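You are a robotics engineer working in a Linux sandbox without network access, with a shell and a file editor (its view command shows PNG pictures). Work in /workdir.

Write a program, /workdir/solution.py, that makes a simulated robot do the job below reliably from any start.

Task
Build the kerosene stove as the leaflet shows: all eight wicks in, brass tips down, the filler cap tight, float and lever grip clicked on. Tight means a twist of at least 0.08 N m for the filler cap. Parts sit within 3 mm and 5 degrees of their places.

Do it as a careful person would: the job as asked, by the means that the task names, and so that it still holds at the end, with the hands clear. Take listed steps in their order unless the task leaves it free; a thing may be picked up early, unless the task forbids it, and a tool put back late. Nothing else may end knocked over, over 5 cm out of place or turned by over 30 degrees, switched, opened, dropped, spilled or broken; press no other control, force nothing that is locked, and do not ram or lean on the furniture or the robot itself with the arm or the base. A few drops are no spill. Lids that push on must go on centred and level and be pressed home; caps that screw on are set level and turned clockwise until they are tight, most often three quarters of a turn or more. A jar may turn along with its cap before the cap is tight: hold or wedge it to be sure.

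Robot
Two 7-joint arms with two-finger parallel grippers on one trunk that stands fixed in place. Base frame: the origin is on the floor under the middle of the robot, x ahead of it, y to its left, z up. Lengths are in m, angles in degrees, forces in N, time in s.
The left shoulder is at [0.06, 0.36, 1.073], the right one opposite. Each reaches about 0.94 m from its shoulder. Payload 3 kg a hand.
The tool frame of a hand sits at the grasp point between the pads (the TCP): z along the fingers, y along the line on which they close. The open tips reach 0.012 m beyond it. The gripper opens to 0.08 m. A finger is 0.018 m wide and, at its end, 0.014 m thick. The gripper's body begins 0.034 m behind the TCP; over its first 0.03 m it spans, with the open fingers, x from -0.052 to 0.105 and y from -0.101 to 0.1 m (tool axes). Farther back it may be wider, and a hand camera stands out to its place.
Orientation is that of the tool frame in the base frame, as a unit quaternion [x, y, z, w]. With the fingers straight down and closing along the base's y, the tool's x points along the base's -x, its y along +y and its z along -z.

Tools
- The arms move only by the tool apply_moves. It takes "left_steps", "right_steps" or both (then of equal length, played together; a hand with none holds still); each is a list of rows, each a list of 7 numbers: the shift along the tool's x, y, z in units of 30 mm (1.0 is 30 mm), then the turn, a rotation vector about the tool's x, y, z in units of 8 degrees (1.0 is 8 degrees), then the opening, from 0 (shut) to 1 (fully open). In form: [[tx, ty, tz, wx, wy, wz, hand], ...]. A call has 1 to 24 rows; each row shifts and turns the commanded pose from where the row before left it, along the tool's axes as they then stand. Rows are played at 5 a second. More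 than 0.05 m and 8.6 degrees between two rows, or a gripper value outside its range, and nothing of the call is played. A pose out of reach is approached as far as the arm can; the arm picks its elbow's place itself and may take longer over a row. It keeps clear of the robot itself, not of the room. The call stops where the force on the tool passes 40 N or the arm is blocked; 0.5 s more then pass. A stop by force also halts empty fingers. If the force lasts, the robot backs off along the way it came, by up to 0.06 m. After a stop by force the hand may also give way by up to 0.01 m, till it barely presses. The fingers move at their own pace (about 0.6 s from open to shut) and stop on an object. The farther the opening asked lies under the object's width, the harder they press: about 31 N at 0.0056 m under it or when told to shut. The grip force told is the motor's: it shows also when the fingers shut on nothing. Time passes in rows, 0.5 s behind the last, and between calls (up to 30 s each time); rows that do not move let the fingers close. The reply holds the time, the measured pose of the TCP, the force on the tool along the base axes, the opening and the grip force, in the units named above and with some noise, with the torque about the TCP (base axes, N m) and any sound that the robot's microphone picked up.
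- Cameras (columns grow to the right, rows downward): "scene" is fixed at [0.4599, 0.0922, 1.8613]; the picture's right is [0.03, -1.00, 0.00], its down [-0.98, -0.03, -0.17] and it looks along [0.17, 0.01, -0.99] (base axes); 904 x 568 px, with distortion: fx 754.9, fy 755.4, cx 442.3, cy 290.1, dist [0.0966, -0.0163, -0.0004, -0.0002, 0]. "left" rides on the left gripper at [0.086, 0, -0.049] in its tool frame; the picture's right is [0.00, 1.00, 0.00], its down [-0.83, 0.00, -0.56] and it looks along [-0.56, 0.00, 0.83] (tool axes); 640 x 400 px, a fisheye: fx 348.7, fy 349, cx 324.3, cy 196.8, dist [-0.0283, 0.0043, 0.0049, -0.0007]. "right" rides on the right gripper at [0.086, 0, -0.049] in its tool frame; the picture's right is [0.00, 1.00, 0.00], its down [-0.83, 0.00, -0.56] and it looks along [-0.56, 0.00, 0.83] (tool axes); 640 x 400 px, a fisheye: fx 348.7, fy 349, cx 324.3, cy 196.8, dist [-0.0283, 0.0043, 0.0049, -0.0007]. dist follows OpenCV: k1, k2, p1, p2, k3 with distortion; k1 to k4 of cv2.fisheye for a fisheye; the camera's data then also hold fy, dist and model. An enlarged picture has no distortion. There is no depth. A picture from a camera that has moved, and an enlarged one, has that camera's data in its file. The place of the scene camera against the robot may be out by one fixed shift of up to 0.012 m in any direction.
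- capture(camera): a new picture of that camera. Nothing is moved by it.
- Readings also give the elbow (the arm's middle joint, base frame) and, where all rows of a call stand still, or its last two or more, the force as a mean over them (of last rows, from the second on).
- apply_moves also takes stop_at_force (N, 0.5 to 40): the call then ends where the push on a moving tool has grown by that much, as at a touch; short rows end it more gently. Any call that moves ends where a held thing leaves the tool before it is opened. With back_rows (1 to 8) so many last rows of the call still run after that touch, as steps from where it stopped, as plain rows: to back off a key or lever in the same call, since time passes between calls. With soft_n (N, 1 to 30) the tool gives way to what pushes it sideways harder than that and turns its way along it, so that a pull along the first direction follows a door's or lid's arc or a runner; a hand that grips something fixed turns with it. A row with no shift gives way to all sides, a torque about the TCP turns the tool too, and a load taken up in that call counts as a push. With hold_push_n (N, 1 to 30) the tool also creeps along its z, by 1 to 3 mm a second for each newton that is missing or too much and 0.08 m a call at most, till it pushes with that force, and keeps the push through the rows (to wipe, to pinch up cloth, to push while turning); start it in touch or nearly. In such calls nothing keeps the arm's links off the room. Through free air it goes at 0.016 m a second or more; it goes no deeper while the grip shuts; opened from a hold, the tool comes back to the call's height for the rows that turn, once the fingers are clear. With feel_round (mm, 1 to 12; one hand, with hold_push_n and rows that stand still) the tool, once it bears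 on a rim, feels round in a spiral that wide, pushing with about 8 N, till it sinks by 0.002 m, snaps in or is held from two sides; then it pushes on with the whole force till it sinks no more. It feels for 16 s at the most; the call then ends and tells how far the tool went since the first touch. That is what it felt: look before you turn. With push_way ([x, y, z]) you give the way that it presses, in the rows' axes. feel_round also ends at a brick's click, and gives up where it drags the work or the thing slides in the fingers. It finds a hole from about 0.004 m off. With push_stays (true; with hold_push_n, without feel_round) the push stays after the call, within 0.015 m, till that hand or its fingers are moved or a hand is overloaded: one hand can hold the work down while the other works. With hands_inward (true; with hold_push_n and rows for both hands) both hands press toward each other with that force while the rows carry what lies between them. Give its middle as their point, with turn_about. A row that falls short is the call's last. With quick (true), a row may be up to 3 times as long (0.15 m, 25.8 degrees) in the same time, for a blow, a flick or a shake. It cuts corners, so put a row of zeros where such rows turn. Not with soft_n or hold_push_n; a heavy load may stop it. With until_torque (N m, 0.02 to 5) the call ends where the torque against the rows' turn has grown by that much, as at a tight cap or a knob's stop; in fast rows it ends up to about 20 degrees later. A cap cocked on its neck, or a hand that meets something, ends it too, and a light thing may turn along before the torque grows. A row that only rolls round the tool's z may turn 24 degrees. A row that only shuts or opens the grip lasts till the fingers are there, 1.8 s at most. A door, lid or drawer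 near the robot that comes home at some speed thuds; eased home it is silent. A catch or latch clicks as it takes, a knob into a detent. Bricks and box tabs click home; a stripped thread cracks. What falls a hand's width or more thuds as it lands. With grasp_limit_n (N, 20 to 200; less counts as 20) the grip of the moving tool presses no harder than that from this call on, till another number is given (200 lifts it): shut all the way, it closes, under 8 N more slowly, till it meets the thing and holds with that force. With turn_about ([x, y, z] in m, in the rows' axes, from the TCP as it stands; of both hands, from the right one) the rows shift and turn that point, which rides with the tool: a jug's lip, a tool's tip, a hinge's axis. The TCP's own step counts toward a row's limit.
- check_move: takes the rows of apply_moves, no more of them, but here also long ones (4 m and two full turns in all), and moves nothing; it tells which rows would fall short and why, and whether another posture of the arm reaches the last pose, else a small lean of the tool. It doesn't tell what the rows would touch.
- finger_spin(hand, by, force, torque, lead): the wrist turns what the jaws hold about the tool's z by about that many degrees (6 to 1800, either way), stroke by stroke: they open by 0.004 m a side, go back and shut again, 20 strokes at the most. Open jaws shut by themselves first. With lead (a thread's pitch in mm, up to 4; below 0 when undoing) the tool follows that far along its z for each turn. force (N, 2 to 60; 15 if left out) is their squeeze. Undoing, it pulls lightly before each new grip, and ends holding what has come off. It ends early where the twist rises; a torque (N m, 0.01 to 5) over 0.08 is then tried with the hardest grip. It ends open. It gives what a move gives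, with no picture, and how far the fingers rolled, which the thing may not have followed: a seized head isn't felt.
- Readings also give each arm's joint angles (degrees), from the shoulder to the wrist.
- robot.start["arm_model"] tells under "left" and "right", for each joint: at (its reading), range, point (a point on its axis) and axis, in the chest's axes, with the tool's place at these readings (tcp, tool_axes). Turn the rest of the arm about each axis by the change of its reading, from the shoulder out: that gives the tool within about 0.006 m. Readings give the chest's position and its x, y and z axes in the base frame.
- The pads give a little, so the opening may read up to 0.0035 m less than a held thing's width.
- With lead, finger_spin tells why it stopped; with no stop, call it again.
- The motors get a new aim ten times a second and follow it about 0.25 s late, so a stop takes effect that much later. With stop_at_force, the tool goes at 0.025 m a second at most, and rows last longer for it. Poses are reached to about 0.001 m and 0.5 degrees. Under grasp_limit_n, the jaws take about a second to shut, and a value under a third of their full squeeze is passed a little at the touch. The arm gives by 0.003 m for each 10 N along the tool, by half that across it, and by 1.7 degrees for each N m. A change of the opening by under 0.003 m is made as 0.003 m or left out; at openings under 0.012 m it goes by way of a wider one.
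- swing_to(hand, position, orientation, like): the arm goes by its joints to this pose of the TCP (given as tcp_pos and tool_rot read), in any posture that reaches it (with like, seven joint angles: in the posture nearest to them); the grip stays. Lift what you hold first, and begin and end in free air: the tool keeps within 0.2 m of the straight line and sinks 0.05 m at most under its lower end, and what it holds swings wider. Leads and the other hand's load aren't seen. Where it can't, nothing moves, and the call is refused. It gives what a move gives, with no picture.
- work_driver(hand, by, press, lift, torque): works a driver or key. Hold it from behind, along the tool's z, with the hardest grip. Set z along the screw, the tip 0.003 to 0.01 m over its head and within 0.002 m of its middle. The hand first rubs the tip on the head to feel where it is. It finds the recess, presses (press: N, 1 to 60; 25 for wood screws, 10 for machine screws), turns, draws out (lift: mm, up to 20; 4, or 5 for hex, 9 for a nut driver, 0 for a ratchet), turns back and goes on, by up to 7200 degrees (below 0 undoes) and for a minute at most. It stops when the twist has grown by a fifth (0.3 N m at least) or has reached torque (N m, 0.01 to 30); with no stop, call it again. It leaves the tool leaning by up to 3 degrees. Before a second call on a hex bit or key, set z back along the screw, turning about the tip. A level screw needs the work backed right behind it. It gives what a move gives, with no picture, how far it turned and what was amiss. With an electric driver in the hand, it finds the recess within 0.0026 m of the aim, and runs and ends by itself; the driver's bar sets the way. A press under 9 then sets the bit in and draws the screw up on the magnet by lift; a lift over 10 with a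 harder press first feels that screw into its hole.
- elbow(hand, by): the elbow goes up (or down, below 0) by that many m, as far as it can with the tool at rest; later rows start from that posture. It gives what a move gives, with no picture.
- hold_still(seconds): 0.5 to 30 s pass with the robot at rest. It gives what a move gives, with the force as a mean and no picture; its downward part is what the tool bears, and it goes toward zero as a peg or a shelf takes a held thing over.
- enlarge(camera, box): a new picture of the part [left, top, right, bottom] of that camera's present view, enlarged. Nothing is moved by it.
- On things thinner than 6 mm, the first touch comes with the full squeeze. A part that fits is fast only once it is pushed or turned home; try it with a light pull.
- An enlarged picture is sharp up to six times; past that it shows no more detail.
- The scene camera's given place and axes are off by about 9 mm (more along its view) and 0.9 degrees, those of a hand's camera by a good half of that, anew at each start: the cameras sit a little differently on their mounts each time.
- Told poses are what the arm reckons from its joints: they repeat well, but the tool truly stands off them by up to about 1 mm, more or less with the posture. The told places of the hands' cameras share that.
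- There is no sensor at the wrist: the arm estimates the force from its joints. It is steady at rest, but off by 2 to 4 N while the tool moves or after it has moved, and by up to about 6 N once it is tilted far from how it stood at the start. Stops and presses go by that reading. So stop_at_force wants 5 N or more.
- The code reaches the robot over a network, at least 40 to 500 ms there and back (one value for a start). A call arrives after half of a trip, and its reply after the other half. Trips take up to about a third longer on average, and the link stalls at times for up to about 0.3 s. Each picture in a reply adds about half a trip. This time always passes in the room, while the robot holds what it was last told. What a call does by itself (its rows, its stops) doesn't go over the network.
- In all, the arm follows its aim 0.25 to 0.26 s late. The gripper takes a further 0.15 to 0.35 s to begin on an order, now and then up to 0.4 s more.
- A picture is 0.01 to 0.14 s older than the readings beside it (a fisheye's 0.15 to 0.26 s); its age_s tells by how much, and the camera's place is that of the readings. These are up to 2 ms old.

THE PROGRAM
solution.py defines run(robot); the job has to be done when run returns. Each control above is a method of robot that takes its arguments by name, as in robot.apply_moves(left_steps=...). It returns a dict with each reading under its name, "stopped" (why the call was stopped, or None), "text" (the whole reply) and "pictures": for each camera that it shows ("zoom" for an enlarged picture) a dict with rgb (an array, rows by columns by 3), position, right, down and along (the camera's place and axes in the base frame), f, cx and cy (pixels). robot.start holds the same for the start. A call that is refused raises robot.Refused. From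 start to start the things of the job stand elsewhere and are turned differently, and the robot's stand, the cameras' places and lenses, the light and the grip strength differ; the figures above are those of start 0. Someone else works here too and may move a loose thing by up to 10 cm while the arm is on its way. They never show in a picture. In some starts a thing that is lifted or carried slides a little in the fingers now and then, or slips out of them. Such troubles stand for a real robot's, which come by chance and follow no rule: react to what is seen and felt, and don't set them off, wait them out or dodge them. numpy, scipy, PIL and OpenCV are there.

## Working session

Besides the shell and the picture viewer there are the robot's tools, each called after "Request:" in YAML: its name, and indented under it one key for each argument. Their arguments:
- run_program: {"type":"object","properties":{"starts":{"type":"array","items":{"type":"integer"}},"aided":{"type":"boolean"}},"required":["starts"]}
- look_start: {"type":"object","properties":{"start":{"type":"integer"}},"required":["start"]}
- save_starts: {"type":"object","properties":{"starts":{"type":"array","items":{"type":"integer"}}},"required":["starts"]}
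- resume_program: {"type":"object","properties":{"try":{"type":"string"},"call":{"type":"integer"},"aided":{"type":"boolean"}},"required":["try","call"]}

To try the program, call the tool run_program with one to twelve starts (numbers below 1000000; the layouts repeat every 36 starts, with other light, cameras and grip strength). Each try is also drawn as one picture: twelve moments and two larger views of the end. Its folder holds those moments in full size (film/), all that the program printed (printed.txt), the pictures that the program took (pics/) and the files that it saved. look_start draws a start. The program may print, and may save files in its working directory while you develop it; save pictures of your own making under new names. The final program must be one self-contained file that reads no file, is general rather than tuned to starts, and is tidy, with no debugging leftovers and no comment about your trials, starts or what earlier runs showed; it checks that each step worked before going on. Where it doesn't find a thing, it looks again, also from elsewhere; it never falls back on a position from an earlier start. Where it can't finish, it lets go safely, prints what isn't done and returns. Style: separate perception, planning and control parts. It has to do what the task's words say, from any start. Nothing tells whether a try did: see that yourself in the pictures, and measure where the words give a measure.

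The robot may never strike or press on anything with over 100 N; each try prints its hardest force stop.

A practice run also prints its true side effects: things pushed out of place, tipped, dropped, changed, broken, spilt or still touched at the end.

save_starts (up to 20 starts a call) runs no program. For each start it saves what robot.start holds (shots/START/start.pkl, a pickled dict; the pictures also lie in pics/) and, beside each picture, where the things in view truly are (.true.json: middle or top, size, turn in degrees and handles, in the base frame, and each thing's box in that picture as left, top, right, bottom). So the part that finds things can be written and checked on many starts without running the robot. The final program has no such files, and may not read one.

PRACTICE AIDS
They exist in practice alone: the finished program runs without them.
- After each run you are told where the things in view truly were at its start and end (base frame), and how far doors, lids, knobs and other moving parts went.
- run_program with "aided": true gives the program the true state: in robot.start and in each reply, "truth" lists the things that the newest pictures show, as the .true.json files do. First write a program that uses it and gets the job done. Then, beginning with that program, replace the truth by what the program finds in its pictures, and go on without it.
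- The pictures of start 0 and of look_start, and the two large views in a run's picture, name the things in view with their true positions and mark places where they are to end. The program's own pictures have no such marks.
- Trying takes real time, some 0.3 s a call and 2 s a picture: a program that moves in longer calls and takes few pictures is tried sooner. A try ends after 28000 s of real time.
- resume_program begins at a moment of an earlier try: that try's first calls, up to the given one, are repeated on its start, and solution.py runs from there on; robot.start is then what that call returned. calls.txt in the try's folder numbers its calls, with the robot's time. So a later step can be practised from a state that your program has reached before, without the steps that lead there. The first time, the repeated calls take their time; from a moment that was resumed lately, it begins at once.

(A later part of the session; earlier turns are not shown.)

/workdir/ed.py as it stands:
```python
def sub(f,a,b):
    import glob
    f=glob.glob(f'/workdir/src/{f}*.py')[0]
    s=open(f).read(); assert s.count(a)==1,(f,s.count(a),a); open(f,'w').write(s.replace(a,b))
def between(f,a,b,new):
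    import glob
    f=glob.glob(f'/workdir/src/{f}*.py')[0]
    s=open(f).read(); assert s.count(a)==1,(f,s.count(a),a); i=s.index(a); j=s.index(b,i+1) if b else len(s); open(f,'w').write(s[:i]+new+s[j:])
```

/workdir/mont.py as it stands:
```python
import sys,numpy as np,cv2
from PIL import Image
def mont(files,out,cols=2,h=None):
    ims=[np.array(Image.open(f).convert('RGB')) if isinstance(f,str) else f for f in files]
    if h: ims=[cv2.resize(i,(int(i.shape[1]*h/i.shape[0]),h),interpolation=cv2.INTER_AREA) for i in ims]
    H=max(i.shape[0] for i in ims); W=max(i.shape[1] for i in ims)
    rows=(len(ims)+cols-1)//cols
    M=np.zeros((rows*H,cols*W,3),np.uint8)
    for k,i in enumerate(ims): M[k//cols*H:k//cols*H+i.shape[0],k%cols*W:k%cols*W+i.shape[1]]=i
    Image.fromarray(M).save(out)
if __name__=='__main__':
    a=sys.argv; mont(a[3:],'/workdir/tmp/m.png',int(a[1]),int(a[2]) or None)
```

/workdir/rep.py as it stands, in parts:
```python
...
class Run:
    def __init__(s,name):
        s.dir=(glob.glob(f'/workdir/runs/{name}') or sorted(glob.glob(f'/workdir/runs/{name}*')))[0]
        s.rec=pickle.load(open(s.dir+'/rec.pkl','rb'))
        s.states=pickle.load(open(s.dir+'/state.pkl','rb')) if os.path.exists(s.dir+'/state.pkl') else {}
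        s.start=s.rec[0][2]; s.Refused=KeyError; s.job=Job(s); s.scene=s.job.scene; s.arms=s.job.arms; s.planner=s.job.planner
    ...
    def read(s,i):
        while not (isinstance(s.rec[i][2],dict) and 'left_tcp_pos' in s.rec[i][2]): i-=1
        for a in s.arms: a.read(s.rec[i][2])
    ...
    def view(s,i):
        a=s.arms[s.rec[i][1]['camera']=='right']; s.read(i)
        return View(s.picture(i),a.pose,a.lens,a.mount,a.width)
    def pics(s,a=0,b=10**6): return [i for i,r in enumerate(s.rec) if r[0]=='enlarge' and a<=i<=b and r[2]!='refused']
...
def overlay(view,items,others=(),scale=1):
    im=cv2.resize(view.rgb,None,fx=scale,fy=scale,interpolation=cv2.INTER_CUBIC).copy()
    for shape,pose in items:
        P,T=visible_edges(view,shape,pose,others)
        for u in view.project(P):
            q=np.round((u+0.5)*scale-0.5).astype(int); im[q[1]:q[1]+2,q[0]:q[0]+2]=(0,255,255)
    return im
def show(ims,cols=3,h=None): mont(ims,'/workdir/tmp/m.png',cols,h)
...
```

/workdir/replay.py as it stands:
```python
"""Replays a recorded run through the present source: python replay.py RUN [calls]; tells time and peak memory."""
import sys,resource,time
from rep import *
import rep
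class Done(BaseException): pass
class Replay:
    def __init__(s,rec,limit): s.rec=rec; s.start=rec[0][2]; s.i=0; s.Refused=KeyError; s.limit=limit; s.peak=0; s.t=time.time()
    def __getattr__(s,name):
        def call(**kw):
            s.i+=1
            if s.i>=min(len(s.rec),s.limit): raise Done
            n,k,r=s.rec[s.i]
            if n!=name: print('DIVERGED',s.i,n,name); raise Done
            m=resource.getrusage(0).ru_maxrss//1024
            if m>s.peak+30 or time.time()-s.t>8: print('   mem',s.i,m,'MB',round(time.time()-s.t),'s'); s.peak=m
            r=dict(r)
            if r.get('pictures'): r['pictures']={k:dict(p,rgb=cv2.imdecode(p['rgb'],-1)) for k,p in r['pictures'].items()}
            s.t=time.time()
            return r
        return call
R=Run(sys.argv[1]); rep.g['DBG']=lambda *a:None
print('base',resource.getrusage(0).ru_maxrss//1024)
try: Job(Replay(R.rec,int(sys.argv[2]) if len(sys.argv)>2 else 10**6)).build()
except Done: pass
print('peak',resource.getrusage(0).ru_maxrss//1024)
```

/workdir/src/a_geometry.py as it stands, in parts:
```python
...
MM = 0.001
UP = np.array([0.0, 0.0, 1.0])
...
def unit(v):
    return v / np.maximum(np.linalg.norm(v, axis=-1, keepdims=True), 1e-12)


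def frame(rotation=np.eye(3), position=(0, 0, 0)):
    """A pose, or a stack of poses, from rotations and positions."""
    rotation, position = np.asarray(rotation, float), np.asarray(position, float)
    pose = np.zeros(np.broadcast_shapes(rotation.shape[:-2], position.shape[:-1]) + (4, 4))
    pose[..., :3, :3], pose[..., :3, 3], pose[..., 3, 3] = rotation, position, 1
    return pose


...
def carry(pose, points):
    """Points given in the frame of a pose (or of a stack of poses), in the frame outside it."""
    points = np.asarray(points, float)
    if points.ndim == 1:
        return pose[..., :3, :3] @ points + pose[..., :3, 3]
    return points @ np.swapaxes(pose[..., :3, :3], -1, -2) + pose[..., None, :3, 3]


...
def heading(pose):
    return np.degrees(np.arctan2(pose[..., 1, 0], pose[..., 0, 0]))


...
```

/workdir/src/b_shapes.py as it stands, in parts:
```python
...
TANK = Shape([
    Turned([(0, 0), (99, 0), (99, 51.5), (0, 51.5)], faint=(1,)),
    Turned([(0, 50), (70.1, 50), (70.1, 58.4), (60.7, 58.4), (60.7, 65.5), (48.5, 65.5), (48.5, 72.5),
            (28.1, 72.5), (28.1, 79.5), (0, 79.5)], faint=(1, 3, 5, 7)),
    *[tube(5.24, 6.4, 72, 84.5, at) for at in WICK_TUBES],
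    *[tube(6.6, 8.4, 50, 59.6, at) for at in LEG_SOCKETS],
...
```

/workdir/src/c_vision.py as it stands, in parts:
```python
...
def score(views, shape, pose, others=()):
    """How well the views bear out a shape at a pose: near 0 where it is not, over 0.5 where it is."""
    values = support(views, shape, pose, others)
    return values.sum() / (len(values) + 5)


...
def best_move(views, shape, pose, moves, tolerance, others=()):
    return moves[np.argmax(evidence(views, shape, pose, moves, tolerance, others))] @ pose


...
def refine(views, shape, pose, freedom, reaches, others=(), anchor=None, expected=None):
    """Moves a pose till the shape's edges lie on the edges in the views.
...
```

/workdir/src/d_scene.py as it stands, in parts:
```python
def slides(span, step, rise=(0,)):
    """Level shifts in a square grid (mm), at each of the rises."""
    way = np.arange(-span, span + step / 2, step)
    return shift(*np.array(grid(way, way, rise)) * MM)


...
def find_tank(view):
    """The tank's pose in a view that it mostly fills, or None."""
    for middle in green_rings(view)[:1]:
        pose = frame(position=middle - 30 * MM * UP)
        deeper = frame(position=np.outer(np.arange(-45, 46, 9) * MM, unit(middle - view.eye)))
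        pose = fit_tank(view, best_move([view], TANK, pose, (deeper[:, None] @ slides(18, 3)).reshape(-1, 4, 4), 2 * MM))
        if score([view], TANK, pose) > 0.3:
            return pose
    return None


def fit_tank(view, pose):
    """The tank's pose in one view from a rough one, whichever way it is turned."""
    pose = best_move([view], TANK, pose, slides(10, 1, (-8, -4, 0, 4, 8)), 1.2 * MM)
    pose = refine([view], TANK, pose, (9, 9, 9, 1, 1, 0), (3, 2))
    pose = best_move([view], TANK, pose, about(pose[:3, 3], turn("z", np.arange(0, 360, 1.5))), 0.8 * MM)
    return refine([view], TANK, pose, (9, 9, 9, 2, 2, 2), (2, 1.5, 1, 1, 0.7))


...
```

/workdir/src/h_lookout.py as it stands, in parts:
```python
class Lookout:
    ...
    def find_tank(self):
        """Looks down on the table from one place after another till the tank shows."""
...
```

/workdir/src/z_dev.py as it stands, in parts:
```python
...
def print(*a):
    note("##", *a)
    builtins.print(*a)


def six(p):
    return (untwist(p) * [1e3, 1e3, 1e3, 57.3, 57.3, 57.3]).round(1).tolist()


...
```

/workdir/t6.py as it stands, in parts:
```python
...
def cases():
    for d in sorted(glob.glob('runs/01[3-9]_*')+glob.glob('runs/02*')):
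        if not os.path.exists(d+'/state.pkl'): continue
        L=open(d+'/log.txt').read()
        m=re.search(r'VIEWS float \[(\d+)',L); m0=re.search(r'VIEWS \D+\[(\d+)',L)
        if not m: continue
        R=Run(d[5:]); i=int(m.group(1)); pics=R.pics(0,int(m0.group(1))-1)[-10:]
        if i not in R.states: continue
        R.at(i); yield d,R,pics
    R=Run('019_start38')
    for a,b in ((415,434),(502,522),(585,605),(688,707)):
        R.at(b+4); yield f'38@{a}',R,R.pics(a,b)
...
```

Request:
run_program:
  starts: [110,111,119,108,113,114,115,116,118,120,121,122]
  aided: true

```text
start 110: the program ran to its end; ended at 1427 s after 889 calls; force stops 0; side effects: none; picture: runs/021_start110/film.png
truly, at the start (base frame, m): stove wick middle [0.571, 0.182, 0.797], turned -90.0 degrees; stove wick middle [0.609, 0.182, 0.797], turned -90.0 degrees; stove wick middle [0.571, 0.144, 0.797], turned -90.0 degrees; stove wick middle [0.609, 0.144, 0.797], turned -90.0 degrees; stove wick middle [0.571, 0.106, 0.797], turned -90.0 degrees; stove wick middle [0.609, 0.106, 0.797], turned -90.0 degrees; stove wick middle [0.571, 0.068, 0.797], turned -90.0 degrees; stove wick middle [0.609, 0.068, 0.797], turned -90.0 degrees; inner sleeve middle [0.562, -0.298, 0.796], turned -81.0 degrees; outer sleeve middle [0.77, -0.27, 0.794], turned -90.0 degrees; heat jacket middle [0.739, -0.408, 0.792], turned -90.0 degrees; flame plate middle [0.585, -0.425, 0.761], turned 17.0 degrees; pot stand middle [0.754, 0.231, 0.821], turned 113.0 degrees; filler cap middle [0.56, 0.026, 0.758], turned 1.0 degrees; oil float middle [0.605, -0.004, 0.762], turned -39.0 degrees; lever grip middle [0.49, 0.074, 0.751], turned 80.0 degrees
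truly, at the end (base frame, m): stove wick middle [0.7, -0.064, 0.805], turned -91.0 degrees; stove wick middle [0.778, -0.097, 0.805], turned -101.0 degrees; stove wick middle [0.723, -0.042, 0.805], turned -91.0 degrees; stove wick middle [0.755, -0.119, 0.805], turned -90.0 degrees; stove wick middle [0.755, -0.042, 0.805], turned -121.0 degrees; stove wick middle [0.723, -0.119, 0.805], turned -92.0 degrees; stove wick middle [0.778, -0.065, 0.805], turned -110.0 degrees; stove wick middle [0.701, -0.096, 0.805], turned -90.0 degrees; inner sleeve middle [0.739, -0.081, 0.868], turned -121.0 degrees; outer sleeve middle [0.74, -0.081, 0.859], turned -70.0 degrees; heat jacket middle [0.74, -0.081, 0.85], turned -39.0 degrees; flame plate middle [0.74, -0.081, 0.917], turned -3.0 degrees; pot stand middle [0.739, -0.08, 0.873], turned 30.0 degrees; filler cap middle [0.655, -0.081, 0.811], turned -46.0 degrees; oil float middle [0.781, -0.153, 0.819], turned 177.0 degrees; lever grip middle [0.796, 0.018, 0.82], turned 160.0 degrees
The stove is built.
cpu 203

start 111: the program ran to its end; ended at 460 s after 314 calls; force stops 0; side effects: none; picture: runs/021_start111/film.png
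truly, at the start (base frame, m): stove wick middle [0.571, 0.232, 0.797], turned -90.0 degrees; stove wick middle [0.609, 0.232, 0.797], turned -90.0 degrees; stove wick middle [0.571, 0.194, 0.797], turned -90.0 degrees; stove wick middle [0.609, 0.194, 0.797], turned -90.0 degrees; stove wick middle [0.571, 0.156, 0.797], turned -90.0 degrees; stove wick middle [0.609, 0.156, 0.797], turned -90.0 degrees; stove wick middle [0.571, 0.118, 0.797], turned -90.0 degrees; stove wick middle [0.609, 0.118, 0.797], turned -90.0 degrees; inner sleeve middle [0.552, -0.176, 0.796], turned 71.0 degrees; outer sleeve middle [0.787, -0.229, 0.794], turned -172.0 degrees; heat jacket middle [0.76, -0.38, 0.792], turned -90.0 degrees; flame plate middle [0.633, -0.388, 0.761], turned 69.0 degrees; pot stand middle [0.751, 0.317, 0.821], turned 8.0 degrees; filler cap middle [0.61, 0.082, 0.758], turned 78.0 degrees; oil float middle [0.591, -0.02, 0.762], turned 169.0 degrees; lever grip middle [0.528, 0.177, 0.762], turned 42.0 degrees
truly, at the end (base frame, m): stove wick middle [0.571, 0.232, 0.797], turned -90.0 degrees; stove wick middle [0.609, 0.232, 0.797], turned -90.0 degrees; stove wick middle [0.571, 0.194, 0.797], turned -90.0 degrees; stove wick middle [0.609, 0.194, 0.797], turned -90.0 degrees; stove wick middle [0.571, 0.156, 0.797], turned -90.0 degrees; stove wick middle [0.609, 0.156, 0.797], turned -90.0 degrees; stove wick middle [0.571, 0.118, 0.797], turned -90.0 degrees; stove wick middle [0.609, 0.118, 0.797], turned -90.0 degrees; inner sleeve middle [0.552, -0.176, 0.796], turned 71.0 degrees; outer sleeve middle [0.787, -0.229, 0.794], turned -172.0 degrees; heat jacket middle [0.76, -0.38, 0.792], turned -90.0 degrees; flame plate middle [0.633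, -0.388, 0.761], turned 69.0 degrees; pot stand middle [0.751, 0.317, 0.821], turned 8.0 degrees; filler cap middle [0.61, 0.082, 0.758], turned 78.0 degrees; oil float middle [0.591, -0.02, 0.762], turned 169.0 degrees; lever grip middle [0.528, 0.177, 0.762], turned 42.0 degrees
Taking stock: the right camera gives no steady view of the tank
Taking stock: the right camera gives no steady view of the tank
Taking stock: the right camera gives no steady view of the tank
Taking stock: the right camera gives no steady view of the tank
Taking stock: the right camera gives no steady view of the tank
Taking stock: the right camera gives no steady view of the tank
Taking stock: the right camera gives no steady view of the tank
Taking stock: the right camera gives no steady view of the tank
Taking stock: the right camera gives no steady view of the tank
Taking stock: the right camera gives no steady view of the tank
Not done: lever grip, float, filler cap, wick, wick, wick, wick, wick, wick, wick, wick, inner sleeve, outer sleeve, heat jacket, flame plate, pot stand
cpu 73

start 119: the program ran to its end; ended at 1503 s after 944 calls; force stops 0; side effects: none; picture: runs/021_start119/film.png
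truly, at the start (base frame, m): stove wick middle [0.471, 0.282, 0.797], turned -90.0 degrees; stove wick middle [0.509, 0.282, 0.797], turned -90.0 degrees; stove wick middle [0.471, 0.244, 0.797], turned -90.0 degrees; stove wick middle [0.509, 0.244, 0.797], turned -90.0 degrees; stove wick middle [0.471, 0.206, 0.797], turned -90.0 degrees; stove wick middle [0.509, 0.206, 0.797], turned -90.0 degrees; stove wick middle [0.471, 0.168, 0.797], turned -90.0 degrees; stove wick middle [0.509, 0.168, 0.797], turned -90.0 degrees; inner sleeve middle [0.54, -0.143, 0.796], turned -124.0 degrees; outer sleeve middle [0.67, -0.17, 0.794], turned -90.0 degrees; heat jacket middle [0.66, -0.33, 0.792], turned -90.0 degrees; flame plate middle [0.481, -0.339, 0.761], turned -111.0 degrees; pot stand middle [0.653, 0.285, 0.821], turned -90.0 degrees; filler cap middle [0.527, 0.348, 0.758], turned 102.0 degrees; oil float middle [0.505, 0.12, 0.762], turned 38.0 degrees; lever grip middle [0.448, -0.179, 0.762], turned -125.0 degrees
truly, at the end (base frame, m): stove wick middle [0.6, 0.038, 0.805], turned -140.0 degrees; stove wick middle [0.678, 0.005, 0.805], turned -121.0 degrees; stove wick middle [0.624, 0.06, 0.805], turned -121.0 degrees; stove wick middle [0.654, -0.018, 0.805], turned -98.0 degrees; stove wick middle [0.656, 0.06, 0.805], turned -121.0 degrees; stove wick middle [0.622, -0.017, 0.805], turned -121.0 degrees; stove wick middle [0.678, 0.037, 0.805], turned -140.0 degrees; stove wick middle [0.6, 0.006, 0.805], turned -120.0 degrees; inner sleeve middle [0.64, 0.021, 0.868], turned -95.0 degrees; outer sleeve middle [0.639, 0.02, 0.859], turned -61.0 degrees; heat jacket middle [0.64, 0.021, 0.85], turned -40.0 degrees; flame plate middle [0.639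, 0.021, 0.917], turned -132.0 degrees; pot stand middle [0.639, 0.021, 0.873], turned -91.0 degrees; filler cap middle [0.555, 0.022, 0.811], turned 142.0 degrees; oil float middle [0.68, -0.052, 0.819], turned -85.0 degrees; lever grip middle [0.697, 0.119, 0.82], turned -77.0 degrees
Taking stock: the pot stand is no longer where it was
The stove is built.
cpu 208

start 108: the program ran to its end; ended at 1432 s after 869 calls; force stops 0; side effects: none; picture: runs/021_start108/film.png
truly, at the start (base frame, m): stove wick middle [0.571, 0.332, 0.797], turned -90.0 degrees; stove wick middle [0.609, 0.332, 0.797], turned -90.0 degrees; stove wick middle [0.571, 0.294, 0.797], turned -90.0 degrees; stove wick middle [0.609, 0.294, 0.797], turned -90.0 degrees; stove wick middle [0.571, 0.256, 0.797], turned -90.0 degrees; stove wick middle [0.609, 0.256, 0.797], turned -90.0 degrees; stove wick middle [0.571, 0.218, 0.797], turned -90.0 degrees; stove wick middle [0.609, 0.218, 0.797], turned -90.0 degrees; inner sleeve middle [0.591, -0.151, 0.796], turned 88.0 degrees; outer sleeve middle [0.77, -0.12, 0.794], turned -90.0 degrees; heat jacket middle [0.746, -0.304, 0.792], turned -176.0 degrees; flame plate middle [0.605, -0.299, 0.761], turned 145.0 degrees; pot stand middle [0.758, 0.394, 0.821], turned 126.0 degrees; filler cap middle [0.508, 0.185, 0.755], turned -94.0 degrees; oil float middle [0.597, 0.038, 0.762], turned 86.0 degrees; lever grip middle [0.517, 0.112, 0.762], turned 22.0 degrees
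truly, at the end (base frame, m): stove wick middle [0.701, 0.088, 0.805], turned -121.0 degrees; stove wick middle [0.779, 0.054, 0.805], turned -171.0 degrees; stove wick middle [0.724, 0.11, 0.805], turned -122.0 degrees; stove wick middle [0.755, 0.032, 0.805], turned -161.0 degrees; stove wick middle [0.756, 0.109, 0.805], turned -91.0 degrees; stove wick middle [0.724, 0.033, 0.805], turned -151.0 degrees; stove wick middle [0.779, 0.086, 0.805], turned -91.0 degrees; stove wick middle [0.701, 0.055, 0.805], turned -131.0 degrees; inner sleeve middle [0.74, 0.071, 0.868], turned 127.0 degrees; outer sleeve middle [0.739, 0.071, 0.859], turned -81.0 degrees; heat jacket middle [0.74, 0.071, 0.85], turned 114.0 degrees; flame plate middle [0.74, 0.071, 0.917], turned -26.0 degrees; pot stand middle [0.739, 0.07, 0.873], turned 149.0 degrees; filler cap middle [0.656, 0.072, 0.811], turned 64.0 degrees; oil float middle [0.781, -0.002, 0.819], turned -140.0 degrees; lever grip middle [0.798, 0.169, 0.82], turned 47.0 degrees
The stove is built.
cpu 185

start 113: the program ran to its end; ended at 1636 s after 909 calls; force stops 0; side effects: none; picture: runs/021_start113/film.png
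truly, at the start (base frame, m): stove wick middle [0.621, 0.332, 0.797], turned -90.0 degrees; stove wick middle [0.659, 0.332, 0.797], turned -90.0 degrees; stove wick middle [0.621, 0.294, 0.797], turned -90.0 degrees; stove wick middle [0.659, 0.294, 0.797], turned -90.0 degrees; stove wick middle [0.621, 0.256, 0.797], turned -90.0 degrees; stove wick middle [0.659, 0.256, 0.797], turned -90.0 degrees; stove wick middle [0.621, 0.218, 0.797], turned -90.0 degrees; stove wick middle [0.659, 0.218, 0.797], turned -90.0 degrees; inner sleeve middle [0.698, -0.096, 0.796], turned -176.0 degrees; outer sleeve middle [0.852, -0.143, 0.794], turned -97.0 degrees; heat jacket middle [0.81, -0.28, 0.792], turned -90.0 degrees; flame plate middle [0.606, -0.197, 0.761], turned 35.0 degrees; pot stand middle [0.786, 0.364, 0.821], turned 171.0 degrees; filler cap middle [0.567, -0.007, 0.758], turned 73.0 degrees; oil float middle [0.638, 0.037, 0.762], turned -160.0 degrees; lever grip middle [0.589, -0.102, 0.762], turned -150.0 degrees
truly, at the end (base frame, m): stove wick middle [0.75, 0.087, 0.805], turned -151.0 degrees; stove wick middle [0.828, 0.053, 0.805], turned -130.0 degrees; stove wick middle [0.774, 0.11, 0.805], turned -150.0 degrees; stove wick middle [0.805, 0.032, 0.805], turned -141.0 degrees; stove wick middle [0.806, 0.109, 0.805], turned -30.0 degrees; stove wick middle [0.773, 0.032, 0.805], turned -161.0 degrees; stove wick middle [0.828, 0.086, 0.805], turned 90.0 degrees; stove wick middle [0.751, 0.055, 0.805], turned -42.0 degrees; inner sleeve middle [0.789, 0.07, 0.868], turned -157.0 degrees; outer sleeve middle [0.789, 0.07, 0.859], turned -76.0 degrees; heat jacket middle [0.789, 0.07, 0.85], turned -80.0 degrees; flame plate middle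 [0.79, 0.07, 0.917], turned 54.0 degrees; pot stand middle [0.789, 0.07, 0.873], turned 150.0 degrees; filler cap middle [0.705, 0.071, 0.811], turned 152.0 degrees; oil float middle [0.83, -0.003, 0.819], turned -109.0 degrees; lever grip middle [0.847, 0.169, 0.82], turned -146.0 degrees
Taking stock: the fingers did not close on the heat jacket
The stove is built.
cpu 185

start 114: the program ran to its end; ended at 2138 s after 1117 calls; force stops 0; side effects: none; picture: runs/021_start114/film.png
truly, at the start (base frame, m): stove wick middle [0.521, 0.182, 0.797], turned -90.0 degrees; stove wick middle [0.559, 0.182, 0.797], turned -90.0 degrees; stove wick middle [0.521, 0.144, 0.797], turned -90.0 degrees; stove wick middle [0.559, 0.144, 0.797], turned -90.0 degrees; stove wick middle [0.521, 0.106, 0.797], turned -90.0 degrees; stove wick middle [0.559, 0.106, 0.797], turned -90.0 degrees; stove wick middle [0.521, 0.068, 0.797], turned -90.0 degrees; stove wick middle [0.559, 0.068, 0.797], turned -90.0 degrees; inner sleeve middle [0.597, -0.24, 0.796], turned 124.0 degrees; outer sleeve middle [0.72, -0.27, 0.794], turned -90.0 degrees; heat jacket middle [0.71, -0.43, 0.792], turned -90.0 degrees; flame plate middle [0.521, -0.439, 0.761], turned -68.0 degrees; pot stand middle [0.704, 0.205, 0.821], turned 22.0 degrees; filler cap middle [0.471, 0.152, 0.758], turned 43.0 degrees; oil float middle [0.562, -0.139, 0.762], turned 1.0 degrees; lever grip middle [0.477, -0.211, 0.762], turned 54.0 degrees
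truly, at the end (base frame, m): stove wick middle [0.65, -0.062, 0.805], turned -134.0 degrees; stove wick middle [0.727, -0.096, 0.805], turned -103.0 degrees; stove wick middle [0.674, -0.039, 0.805], turned -120.0 degrees; stove wick middle [0.703, -0.118, 0.805], turned -132.0 degrees; stove wick middle [0.706, -0.04, 0.805], turned -103.0 degrees; stove wick middle [0.672, -0.117, 0.805], turned -131.0 degrees; stove wick middle [0.728, -0.063, 0.805], turned -133.0 degrees; stove wick middle [0.65, -0.093, 0.805], turned -121.0 degrees; inner sleeve middle [0.689, -0.079, 0.868], turned -127.0 degrees; outer sleeve middle [0.688, -0.078, 0.859], turned -131.0 degrees; heat jacket middle [0.689, -0.078, 0.85], turned -31.0 degrees; flame plate middle [0.688, -0.079, 0.917], turned -80.0 degrees; pot stand middle [0.688, -0.078, 0.873], turned 29.0 degrees; filler cap middle [0.605, -0.076, 0.811], turned 31.0 degrees; oil float middle [0.729, -0.152, 0.819], turned -64.0 degrees; lever grip middle [0.748, 0.019, 0.82], turned 167.0 degrees
Taking stock: the right camera gives no steady view of the tank
Taking stock: the right camera gives no steady view of the tank
Taking stock: the right camera gives no steady view of the tank
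Taking stock: the right camera gives no steady view of the tank
Taking stock: the right camera gives no steady view of the tank
Taking stock: the pot stand has slipped out of the fingers
The stove is built.
cpu 224

start 115: the program ran to its end; ended at 1214 s after 847 calls; force stops 0; side effects: none; picture: runs/021_start115/film.png
truly, at the start (base frame, m): stove wick middle [0.521, 0.132, 0.797], turned -90.0 degrees; stove wick middle [0.559, 0.132, 0.797], turned -90.0 degrees; stove wick middle [0.521, 0.094, 0.797], turned -90.0 degrees; stove wick middle [0.559, 0.094, 0.797], turned -90.0 degrees; stove wick middle [0.521, 0.056, 0.797], turned -90.0 degrees; stove wick middle [0.559, 0.056, 0.797], turned -90.0 degrees; stove wick middle [0.521, 0.018, 0.797], turned -90.0 degrees; stove wick middle [0.559, 0.018, 0.797], turned -90.0 degrees; inner sleeve middle [0.609, -0.316, 0.796], turned 116.0 degrees; outer sleeve middle [0.72, -0.32, 0.794], turned -90.0 degrees; heat jacket middle [0.721, -0.491, 0.792], turned 77.0 degrees; flame plate middle [0.567, -0.476, 0.761], turned 73.0 degrees; pot stand middle [0.703, 0.135, 0.821], turned -90.0 degrees; filler cap middle [0.47, -0.368, 0.758], turned -149.0 degrees; oil float middle [0.54, -0.21, 0.765], turned -90.0 degrees; lever grip middle [0.54, -0.26, 0.762], turned 86.0 degrees
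truly, at the end (base frame, m): stove wick middle [0.65, -0.115, 0.805], turned -100.0 degrees; stove wick middle [0.728, -0.147, 0.805], turned -99.0 degrees; stove wick middle [0.673, -0.092, 0.805], turned -98.0 degrees; stove wick middle [0.706, -0.17, 0.805], turned -98.0 degrees; stove wick middle [0.705, -0.092, 0.805], turned -89.0 degrees; stove wick middle [0.674, -0.17, 0.805], turned -98.0 degrees; stove wick middle [0.728, -0.114, 0.805], turned -80.0 degrees; stove wick middle [0.65, -0.147, 0.805], turned -99.0 degrees; inner sleeve middle [0.69, -0.131, 0.868], turned 106.0 degrees; outer sleeve middle [0.69, -0.131, 0.859], turned -90.0 degrees; heat jacket middle [0.689, -0.131, 0.85], turned 79.0 degrees; flame plate middle [0.69, -0.132, 0.917], turned 133.0 degrees; pot stand middle [0.689, -0.132, 0.873], turned -89.0 degrees; filler cap middle [0.605, -0.132, 0.811], turned -125.0 degrees; oil float middle [0.732, -0.203, 0.819], turned -128.0 degrees; lever grip middle [0.745, -0.032, 0.82], turned 107.0 degrees
Planning anew: the wick has shifted
Planning anew: the wick has shifted
Planning anew: the wick has shifted
Planning anew: the wick has shifted
The stove is built.
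cpu 173

start 116: the program ran to its end; ended at 1160 s after 507 calls; force stops 0; side effects: none; picture: runs/021_start116/film.png
truly, at the start (base frame, m): stove wick middle [0.621, 0.232, 0.797], turned -90.0 degrees; stove wick middle [0.659, 0.232, 0.797], turned -90.0 degrees; stove wick middle [0.621, 0.194, 0.797], turned -90.0 degrees; stove wick middle [0.659, 0.194, 0.797], turned -90.0 degrees; stove wick middle [0.621, 0.156, 0.797], turned -90.0 degrees; stove wick middle [0.659, 0.156, 0.797], turned -90.0 degrees; stove wick middle [0.621, 0.118, 0.797], turned -90.0 degrees; stove wick middle [0.659, 0.118, 0.797], turned -90.0 degrees; inner sleeve middle [0.613, -0.24, 0.796], turned 84.0 degrees; outer sleeve middle [0.82, -0.22, 0.794], turned -90.0 degrees; heat jacket middle [0.777, -0.431, 0.792], turned -142.0 degrees; flame plate middle [0.589, -0.366, 0.761], turned -67.0 degrees; pot stand middle [0.776, 0.32, 0.821], turned -5.0 degrees; filler cap middle [0.64, 0.271, 0.758], turned -69.0 degrees; oil float middle [0.64, -0.11, 0.765], turned -90.0 degrees; lever grip middle [0.581, -0.12, 0.762], turned 102.0 degrees
truly, at the end (base frame, m): stove wick middle [0.621, 0.232, 0.797], turned -90.0 degrees; stove wick middle [0.659, 0.232, 0.797], turned -90.0 degrees; stove wick middle [0.621, 0.194, 0.797], turned -90.0 degrees; stove wick middle [0.659, 0.194, 0.797], turned -90.0 degrees; stove wick middle [0.621, 0.156, 0.797], turned -90.0 degrees; stove wick middle [0.659, 0.156, 0.797], turned -90.0 degrees; stove wick middle [0.621, 0.118, 0.797], turned -90.0 degrees; stove wick middle [0.659, 0.118, 0.797], turned -90.0 degrees; inner sleeve middle [0.604, 0.373, 0.796], turned 144.0 degrees;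 outer sleeve middle [0.816, 0.164, 0.794], turned -91.0 degrees; heat jacket middle [0.777, -0.431, 0.792], turned -142.0 degrees; flame plate middle [0.589, -0.366, 0.761], turned -67.0 degrees; pot stand middle [0.824, 0.441, 0.814], turned 32.0 degrees; filler cap middle [0.64, 0.279, 0.758], turned -79.0 degrees; oil float middle [0.621, -0.182, 0.765], turned 146.0 degrees; lever grip middle [0.847, 0.069, 0.82], turned 123.0 degrees
Taking stock: the float is no longer where it was
Taking stock: there is no way to take the float to its place
Taking stock: there is no way to take the float to its place
Taking stock: there is no way to take the float to its place
Taking stock: there is no way to take the float to its place
Taking stock: there is no way to take the float to its place
Not done: float, filler cap, wick, wick, wick, wick, wick, wick, wick, wick, inner sleeve, outer sleeve, heat jacket, flame plate, pot stand
cpu 299

start 118: the simulator could not run this start; take another

start 120: the simulator could not run this start; take another

start 121: the program ran to its end; ended at 2003 s after 1319 calls; force stops 0; side effects: none; picture: runs/021_start121/film.png
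truly, at the start (base frame, m): stove wick middle [0.471, 0.232, 0.797], turned -90.0 degrees; stove wick middle [0.509, 0.232, 0.797], turned -90.0 degrees; stove wick middle [0.471, 0.194, 0.797], turned -90.0 degrees; stove wick middle [0.509, 0.194, 0.797], turned -90.0 degrees; stove wick middle [0.471, 0.156, 0.797], turned -90.0 degrees; stove wick middle [0.509, 0.156, 0.797], turned -90.0 degrees; stove wick middle [0.471, 0.118, 0.797], turned -90.0 degrees; stove wick middle [0.509, 0.118, 0.797], turned -90.0 degrees; inner sleeve middle [0.481, -0.195, 0.796], turned 110.0 degrees; outer sleeve middle [0.67, -0.22, 0.794], turned -90.0 degrees; heat jacket middle [0.66, -0.38, 0.792], turned -90.0 degrees; flame plate middle [0.454, -0.358, 0.761], turned -118.0 degrees; pot stand middle [0.685, 0.302, 0.821], turned -41.0 degrees; filler cap middle [0.409, 0.263, 0.755], turned -131.0 degrees; oil float middle [0.491, -0.126, 0.762], turned 141.0 degrees; lever grip middle [0.418, 0.203, 0.762], turned -29.0 degrees
truly, at the end (base frame, m): stove wick middle [0.6, -0.014, 0.805], turned -131.0 degrees; stove wick middle [0.679, -0.046, 0.805], turned -101.0 degrees; stove wick middle [0.623, 0.008, 0.805], turned -100.0 degrees; stove wick middle [0.655, -0.069, 0.805], turned -99.0 degrees; stove wick middle [0.654, 0.009, 0.805], turned -100.0 degrees; stove wick middle [0.623, -0.069, 0.805], turned -99.0 degrees; stove wick middle [0.678, -0.014, 0.805], turned -90.0 degrees; stove wick middle [0.601, -0.046, 0.805], turned -100.0 degrees; inner sleeve middle [0.639, -0.03, 0.868], turned 151.0 degrees; outer sleeve middle [0.639, -0.029, 0.859], turned -43.0 degrees; heat jacket middle [0.649, -0.382, 0.792], turned -83.0 degrees; flame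 plate middle [0.454, -0.358, 0.761], turned -118.0 degrees; pot stand middle [0.578, 0.112, 0.821], turned 31.0 degrees; filler cap middle [0.555, -0.031, 0.811], turned 42.0 degrees; oil float middle [0.682, -0.103, 0.819], turned -61.0 degrees; lever grip middle [0.696, 0.069, 0.82], turned -78.0 degrees
Taking stock: the heat jacket meets something on its way down
Planning anew: the heat jacket has shifted
Taking stock: the heat jacket meets something on its way down
Planning anew: the heat jacket has shifted
Taking stock: the fingers did not close on the heat jacket
Taking stock: the heat jacket meets something on its way down
Planning anew: the heat jacket has shifted
Taking stock: the fingers did not close on the heat jacket
Taking stock: the heat jacket meets something on its way down
Taking stock: the heat jacket is no longer where it was
Not done: heat jacket, flame plate, pot stand
cpu 267

start 122: the simulator could not run this start; take another
```

```bash
cd /workdir; sed -n 1,45p runs/021_start111/log.txt | cut -c1-200; grep -v '^ ' runs/021_start114/log.txt | head -14 | cut -c1-200
```

```text
  1 apply l  n10 t2.6 [0.4401, 0.46, 1.0896] yaw120 tilt-28 q[17, -39, -39, 150, 5, 56, -79] F[0.8, -1.1, -0.8] Tz0.12 w0.0802   
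  2 swing l  n0 t4.7 [0.4399, 0.46, 1.0898] yaw120 tilt-28 q[-26, -30, 0, 148, 32, 63, -101] F[1.4, -1.4, 0.5] Tz0.2 w0.0802   
  4 apply r  n6 t6.8 [0.4698, -0.0502, 1.1797] yaw-180 tilt14 q[23, -2, 11, 102, 8, 90, 33] F[-2.3, -0.1, -0.7] Tz0.26 w0.0802   
  6 enlar r {'box': [70, 0, 577, 400]}    
  7 enlar r {'box': [238, 198, 420, 381]}    
  8 apply r  n1 t9.6 [0.4701, -0.0503, 1.1797] yaw-180 tilt14 q[23, -1, 11, 102, 8, 90, 33] F[-2.2, -0.1, -0.6] Tz0.25 w0.0802   
  10 apply r  n14 t13.3 [0.6937, -0.0518, 1.0257] yaw-165 tilt-1 q[20, 30, 8, 84, -4, 65, 14] F[-2.5, -1.0, 0.8] Tz0.12 w0.0802   
  12 enlar r {'box': [182, 0, 470, 284]}    
  13 enlar r {'box': [115, 143, 542, 400]}    
  15 apply r  n17 t19.6 [0.7645, -0.0777, 1.0097] yaw-45 tilt10 q[10, 42, 21, 69, -25, 69, -101] F[-1.7, 0.7, 0.5] Tz0.07 w0.0802   
  17 enlar r {'box': [182, 67, 469, 354]}    
  19 apply r  n4 t23.0 [0.6999, -0.0249, 1.027] yaw-30 tilt22 q[14, 30, 22, 88, -36, 58, -100] F[-1.7, 1.0, -0.8] Tz0.01 w0.0802   
  21 enlar r {'box': [182, 12, 466, 296]}    
  23 apply r  n6 t26.7 [0.7547, -0.085, 1.0093] yaw-60 tilt10 q[12, 41, 18, 70, -23, 71, -87] F[-1.6, 1.0, -0.7] Tz0.19 w0.0802   
  25 enlar r {'box': [182, 66, 469, 353]}    
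  27 apply r  n4 t30.0 [0.7685, -0.1122, 0.995] yaw-60 tilt-2 q[5, 45, 22, 66, -14, 73, -95] F[-2.7, 0.5, 1.0] Tz0.18 w0.0802   
  29 enlar r {'box': [177, 53, 469, 345]}    
  31 apply r  n4 t33.3 [0.7309, -0.0437, 1.0302] yaw-45 tilt10 q[12, 38, 22, 72, -24, 70, -97] F[-1.4, 2.5, -2.0] Tz0.05 w0.0802   
  33 enlar r {'box': [183, 3, 468, 288]}    
## Taking stock: the right camera gives no steady view of the tank
  35 apply r  n19 t39.5 [0.4695, -0.05, 1.1789] yaw180 tilt14 q[20, -2, 14, 103, 8, 90, 33] F[-2.7, 0.7, -1.0] Tz0.2 w0.0802   
  37 enlar r {'box': [70, 0, 577, 400]}    
  38 enlar r {'box': [236, 199, 418, 382]}    
  39 apply r  n1 t42.4 [0.4695, -0.05, 1.1789] yaw-180 tilt14 q[20, -2, 14, 103, 8, 90, 33] F[-3.4, 0.5, -0.6] Tz0.17 w0.0802   
  41 apply r  n14 t46.1 [0.6943, -0.0509, 1.026] yaw-165 tilt-2 q[18, 30, 11, 84, -6, 65, 15] F[-1.4, 1.9, 0.4] Tz0.23 w0.0802   
  43 enlar r {'box': [182, 0, 470, 281]}    
  44 enlar r {'box': [115, 143, 542, 400]}    
  46 apply r  n17 t52.4 [0.765, -0.0764, 1.0089] yaw-45 tilt10 q[9, 43, 23, 68, -27, 70, -100] F[-3.7, 0.8, -0.1] Tz0.12 w0.0802   
  48 enlar r {'box': [182, 66, 470, 354]}    
  50 apply r  n4 t55.8 [0.6989, -0.0258, 1.0264] yaw-30 tilt22 q[12, 30, 24, 89, -37, 58, -99] F[-2.3, 0.2, -1.2] Tz0.02 w0.0802   
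  52 enlar r {'box': [181, 12, 465, 296]}    
  54 apply r  n6 t59.7 [0.7546, -0.0847, 1.0084] yaw-60 tilt10 q[10, 42, 21, 69, -25, 72, -86] F[-1.4, -0.3, -0.5] Tz-0.01 w0.0802   
  56 enlar r {'box': [181, 65, 469, 353]}    
  58 apply r  n4 t63.1 [0.769, -0.1115, 0.9963] yaw-60 tilt-2 q[3, 45, 25, 67, -16, 72, -94] F[-2.4, 0.8, -0.1] Tz0.17 w0.0802   
  60 enlar r {'box': [179, 53, 470, 344]}    
  62 apply r  n4 t66.6 [0.7304, -0.0426, 1.0293] yaw-45 tilt10 q[11, 39, 24, 72, -26, 71, -97] F[-1.9, 2.2, 0.8] Tz0.21 w0.0802   
  64 enlar r {'box': [181, 1, 467, 287]}    
## Taking stock: the right camera gives no steady view of the tank
  66 apply r  n19 t72.8 [0.4699, -0.0497, 1.18] yaw180 tilt14 q[18, -1, 16, 102, 8, 91, 33] F[-1.9, 1.1, 1.2] Tz0.14 w0.0802   
  68 enlar r {'box': [71, 0, 578, 400]}    
  69 enlar r {'box': [239, 199, 421, 381]}    
  70 apply r  n1 t75.6 [0.4701, -0.0497, 1.1797] yaw180 tilt14 q[18, -1, 16, 102, 8, 91, 33] F[-2.3, 0.7, 0.8] Tz0.15 w0.0802   
  72 apply r  n14 t79.3 [0.695, -0.049, 1.0261] yaw-165 tilt-2 q[16, 30, 13, 84, -7, 65, 15] F[-2.7, 2.0, -0.6] Tz0.14 w0.0802   
  74 enlar r {'box': [179, 0, 468, 279]}    
  75 enlar r {'box': [115, 143, 542, 400]}    
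CAL right [1.4, -0.4, 4.3, 0.9, 0.8, 0.3] [690.4, -81.2, 750.4, 0.0, 0.0, -0.6] 4.58 True
CAL right [1.0, -0.5, 4.4, 0.8, 0.9, -0.0] [690.1, -80.8, 750.5, 0.0, 0.0, -0.3] 4.56 True
CAL right [0.9, -0.6, 4.4, 0.8, 0.9, -0.1] [690.0, -80.7, 750.5, 0.0, 0.0, -0.2] 4.55 True
## Taking stock: the right camera gives no steady view of the tank
CAL right [0.6, -0.6, 4.2, 0.9, 1.0, -0.4] [689.8, -80.3, 749.6, 0.0, 0.0, 0.2] 2.17 True
CAL right [0.6, -0.6, 4.3, 0.9, 1.0, -0.4] [689.8, -80.2, 749.7, 0.0, 0.0, 0.1] 2.35 True
CAL right [0.6, -0.7, 4.3, 0.8, 1.0, -0.4] [689.7, -80.2, 749.9, 0.0, 0.0, 0.1] 2.54 True
## Taking stock: the right camera gives no steady view of the tank
CAL right [0.4, -0.4, 4.2, 1.0, 1.0, -0.5] [689.7, -80.5, 749.2, 0.0, 0.0, 0.3] 2.8 True
CAL right [0.3, -0.5, 4.2, 0.9, 1.0, -0.6] [689.6, -80.3, 749.4, 0.0, 0.0, 0.3] 3.07 True
CAL right [0.2, -0.6, 4.3, 0.9, 1.0, -0.7] [689.5, -80.2, 749.7, 0.0, 0.0, 0.4] 3.41 True
## Taking stock: the right camera gives no steady view of the tank
CAL right [-0.0, -2.3, 4.7, 0.1, 0.7, -2.6] [690.9, -79.4, 754.1, 0.0, 0.0, -24.3] 51.9 True
CAL right [-0.2, -2.0, 4.5, 0.3, 0.9, -2.4] [690.3, -80.2, 753.2, 0.0, 0.0, -16.4] 55.11 True
```

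```bash
cd /workdir; python - <<'EOF'
from rep import *
ims=[]
for name,ids in (('021_start111',(7,12,17,21)),('021_start114',(7,12,17,21))):
    R=Run(name); print(R.pics(0,35))
    R.read(7); v=R.view(7); t0=find_tank(v); print(name,six(t0),score([v],TANK,t0))
    ims.append(overlay(v,[(TANK,t0)]))
    for i in R.pics(8,35):
        if i==13: continue
        v=R.view(i); p=fit_tank(v,t0); print(i,six(p),round(score([v],TANK,p),2))
        if i in ids: ims.append(overlay(v,[(TANK,p)]))
show(ims,4,400)
EOF
```

```text
[6, 7, 12, 13, 17, 21, 25, 29, 33]
021_start111 [730.9, -42.1, 756.2, -0.7, 0.2, -0.3] 0.8664850985338998
12 [732.4, -41.1, 754.3, -0.8, 0.2, -0.4] 0.83
17 [722.0, -30.9, 756.3, -0.2, -0.8, -1.5] 0.14
21 [727.3, -48.6, 750.0, -0.1, -0.3, 83.2] 0.12
25 [721.5, -32.6, 752.4, -0.2, -1.5, -0.6] 0.15
29 [722.8, -34.8, 752.6, -0.8, -1.8, 0.1] 0.16
33 [721.7, -30.9, 758.2, 0.6, -0.0, 0.8] 0.15
[8, 9, 14, 15, 19, 23, 27, 32]Traceback (most recent call last):
  File "<stdin>", line 5, in <module>
  File "/workdir/rep.py", line 27, in view
    a=s.arms[s.rec[i][1]['camera']=='right']; s.read(i)
             ~~~~~~~~~~~^^^^^^^^^^
KeyError: 'camera'
```

```bash
cd /workdir; python - <<'EOF'
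from ed import *
sub('c','''    pose = best_move([view], TANK, pose, slides(10, 1, (-8, -4, 0, 4, 8)), 1.2 * MM)
    pose = refine(''','''    way = unit(carry(pose, TANK.middle) - view.eye)
    for span, step, depths in ((33, 3, (-27, -18, -9, 0, 9, 18, 27)), (5, 1, (-8, -4, 0, 4, 8))):
        moves = frame(position=np.outer(depths, way) * MM)[:, None] @ slides(span, step)
        pose = best_move([view], TANK, pose, moves.reshape(-1, 4, 4), (0.8 + 0.4 * step) * MM)
    pose = refine(''')
between('c','''        pose = frame(position=middle - 30 * MM * UP)''','''        if score([view], TANK, pose) > 0.3''','''        pose = fit_tank(view, frame(position=middle - 30 * MM * UP))
''')
EOF
cat > tmp/x.py <<'EOF'
from rep import *
import time
for d in sorted(glob.glob('runs/019*')+glob.glob('runs/02*')):
    if not os.path.exists(d+'/rec.pkl'): continue
    R=Run(d[5:]); P=R.pics(0,130); t=time.time()
    v=R.view(P[1]); t0=find_tank(v); out=[round(score([v],TANK,t0),2)]
    ids=[i for i in P[2:10] if R.rec[i][1]['box'][3]<400 and R.rec[i][1]['box'][2]-R.rec[i][1]['box'][0]<320]
    for i in ids:
        v=R.view(i); p=fit_tank(v,t0); out.append((R.rec[i][1]['camera'][0],round(score([v],TANK,p),2),round(np.linalg.norm((p-t0)[:3,3])*1e3),round(heading(p))))
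    print(d[5:],*[str(o).replace('np.float64','').replace(' ','') for o in out],round(time.time()-t),'s')
EOF
python < tmp/x.py
```

```text
019_start37 0.83 ('r',(0.77),5,0) ('r',(0.86),8,0) ('r',(0.9),8,0) ('l',(0.83),6,0) ('l',(0.81),9,0) ('l',(0.9),6,0) 2 s
019_start38 0.87 ('r',(0.82),2,0) ('r',(0.84),1,0) ('r',(0.87),1,0) ('l',(0.84),4,0) ('l',(0.79),4,0) ('l',(0.89),6,0) 2 s
019_start52 0.87 ('r',(0.8),4,0) ('r',(0.82),17,0) ('r',(0.37),15,0) ('r',(0.81),17,0) ('l',(0.85),11,0) ('l',(0.82),11,0) 2 s
019_start69 0.89 ('r',(0.83),3,0) ('r',(0.84),16,0) ('r',(0.88),17,0) ('l',(0.85),8,0) ('l',(0.79),16,0) ('l',(0.9),17,0) 2 s
020_start73 0.81 ('r',(0.77),3,0) ('r',(0.79),6,0) ('r',(0.9),11,0) ('l',(0.82),5,0) ('l',(0.8),5,0) ('l',(0.9),12,0) 2 s
020_start76 0.82 ('r',(0.8),4,0) ('r',(0.83),15,0) ('r',(0.85),15,0) ('l',(0.86),16,0) ('l',(0.79),13,0) ('l',(0.9),12,0) 2 s
020_start81 0.82 ('r',(0.8),6,0) ('r',(0.82),8,0) ('r',(0.92),5,0) ('l',(0.79),6,1) ('l',(0.74),6,1) ('l',(0.9),7,1) 2 s
020_start90 0.86 ('r',(0.81),4,0) ('r',(0.83),7,0) ('r',(0.9),5,0) ('l',(0.83),8,0) ('l',(0.79),12,0) ('l',(0.9),9,0) 2 s
020_start98 0.87 ('r',(0.83),2,1) ('r',(0.84),14,1) ('r',(0.9),12,1) ('l',(0.86),13,1) ('l',(0.85),11,1) ('l',(0.91),12,0) 2 s
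021_start108 0.85 ('r',(0.73),4,0) ('r',(0.8),8,0) ('r',(0.9),9,0) ('l',(0.85),7,0) ('l',(0.82),3,0) ('l',(0.92),3,0) 2 s
021_start110 0.86 ('r',(0.82),7,0) ('r',(0.83),15,0) ('r',(0.88),15,0) ('l',(0.85),16,0) ('l',(0.83),16,0) ('l',(0.9),10,0) 2 s
021_start111 0.87 ('r',(0.83),3,0) ('r',(0.14),14,-2) ('r',(0.12),10,83) ('r',(0.15),14,-1) ('r',(0.16),12,0) ('r',(0.15),15,1) 2 s
021_start113 0.83 ('r',(0.81),2,0) ('r',(0.83),8,0) ('r',(0.92),12,0) ('l',(0.84),12,0) ('l',(0.82),9,0) ('l',(0.9),8,0) 2 s
021_start114 0.86 ('r',(0.8),7,-1) ('r',(0.75),17,-1) ('r',(0.12),7,-165) ('r',(0.64),19,-1) ('r',(0.83),13,-1) ('r',(0.83),13,-1) 2 s
021_start115 0.85 ('r',(0.77),2,0) ('r',(0.82),9,0) ('r',(0.9),8,0) ('l',(0.82),10,1) ('l',(0.78),9,1) ('l',(0.9),6,1) 2 s
021_start116 0.86 ('r',(0.84),6,1) ('r',(0.86),5,1) ('r',(0.92),8,1) ('l',(0.84),15,-1) ('l',(0.81),17,-1) ('l',(0.92),13,0) 2 s
021_start119 0.85 ('r',(0.81),2,0) ('r',(0.83),2,0) ('r',(0.9),3,0) ('l',(0.84),9,-1) ('l',(0.79),11,-1) ('l',(0.9),11,-1) 2 s
021_start121 0.82 ('r',(0.8),2,0) ('r',(0.82),7,1) ('r',(0.86),7,0) ('l',(0.82),7,0) ('l',(0.75),5,0) ('l',(0.89),6,0) 2 sTraceback (most recent call last):
  File "<stdin>", line 2, in <module>
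  File "/workdir/ed.py", line 4, in sub
    s=open(f).read(); assert s.count(a)==1,(f,s.count(a),a); open(f,'w').write(s.replace(a,b))
                             ^^^^^^^^^^^^^
AssertionError: ('/workdir/src/c_vision.py', 0, '    pose = best_move([view], TANK, pose, slides(10, 1, (-8, -4, 0, 4, 8)), 1.2 * MM)\n    pose = refine(')
```

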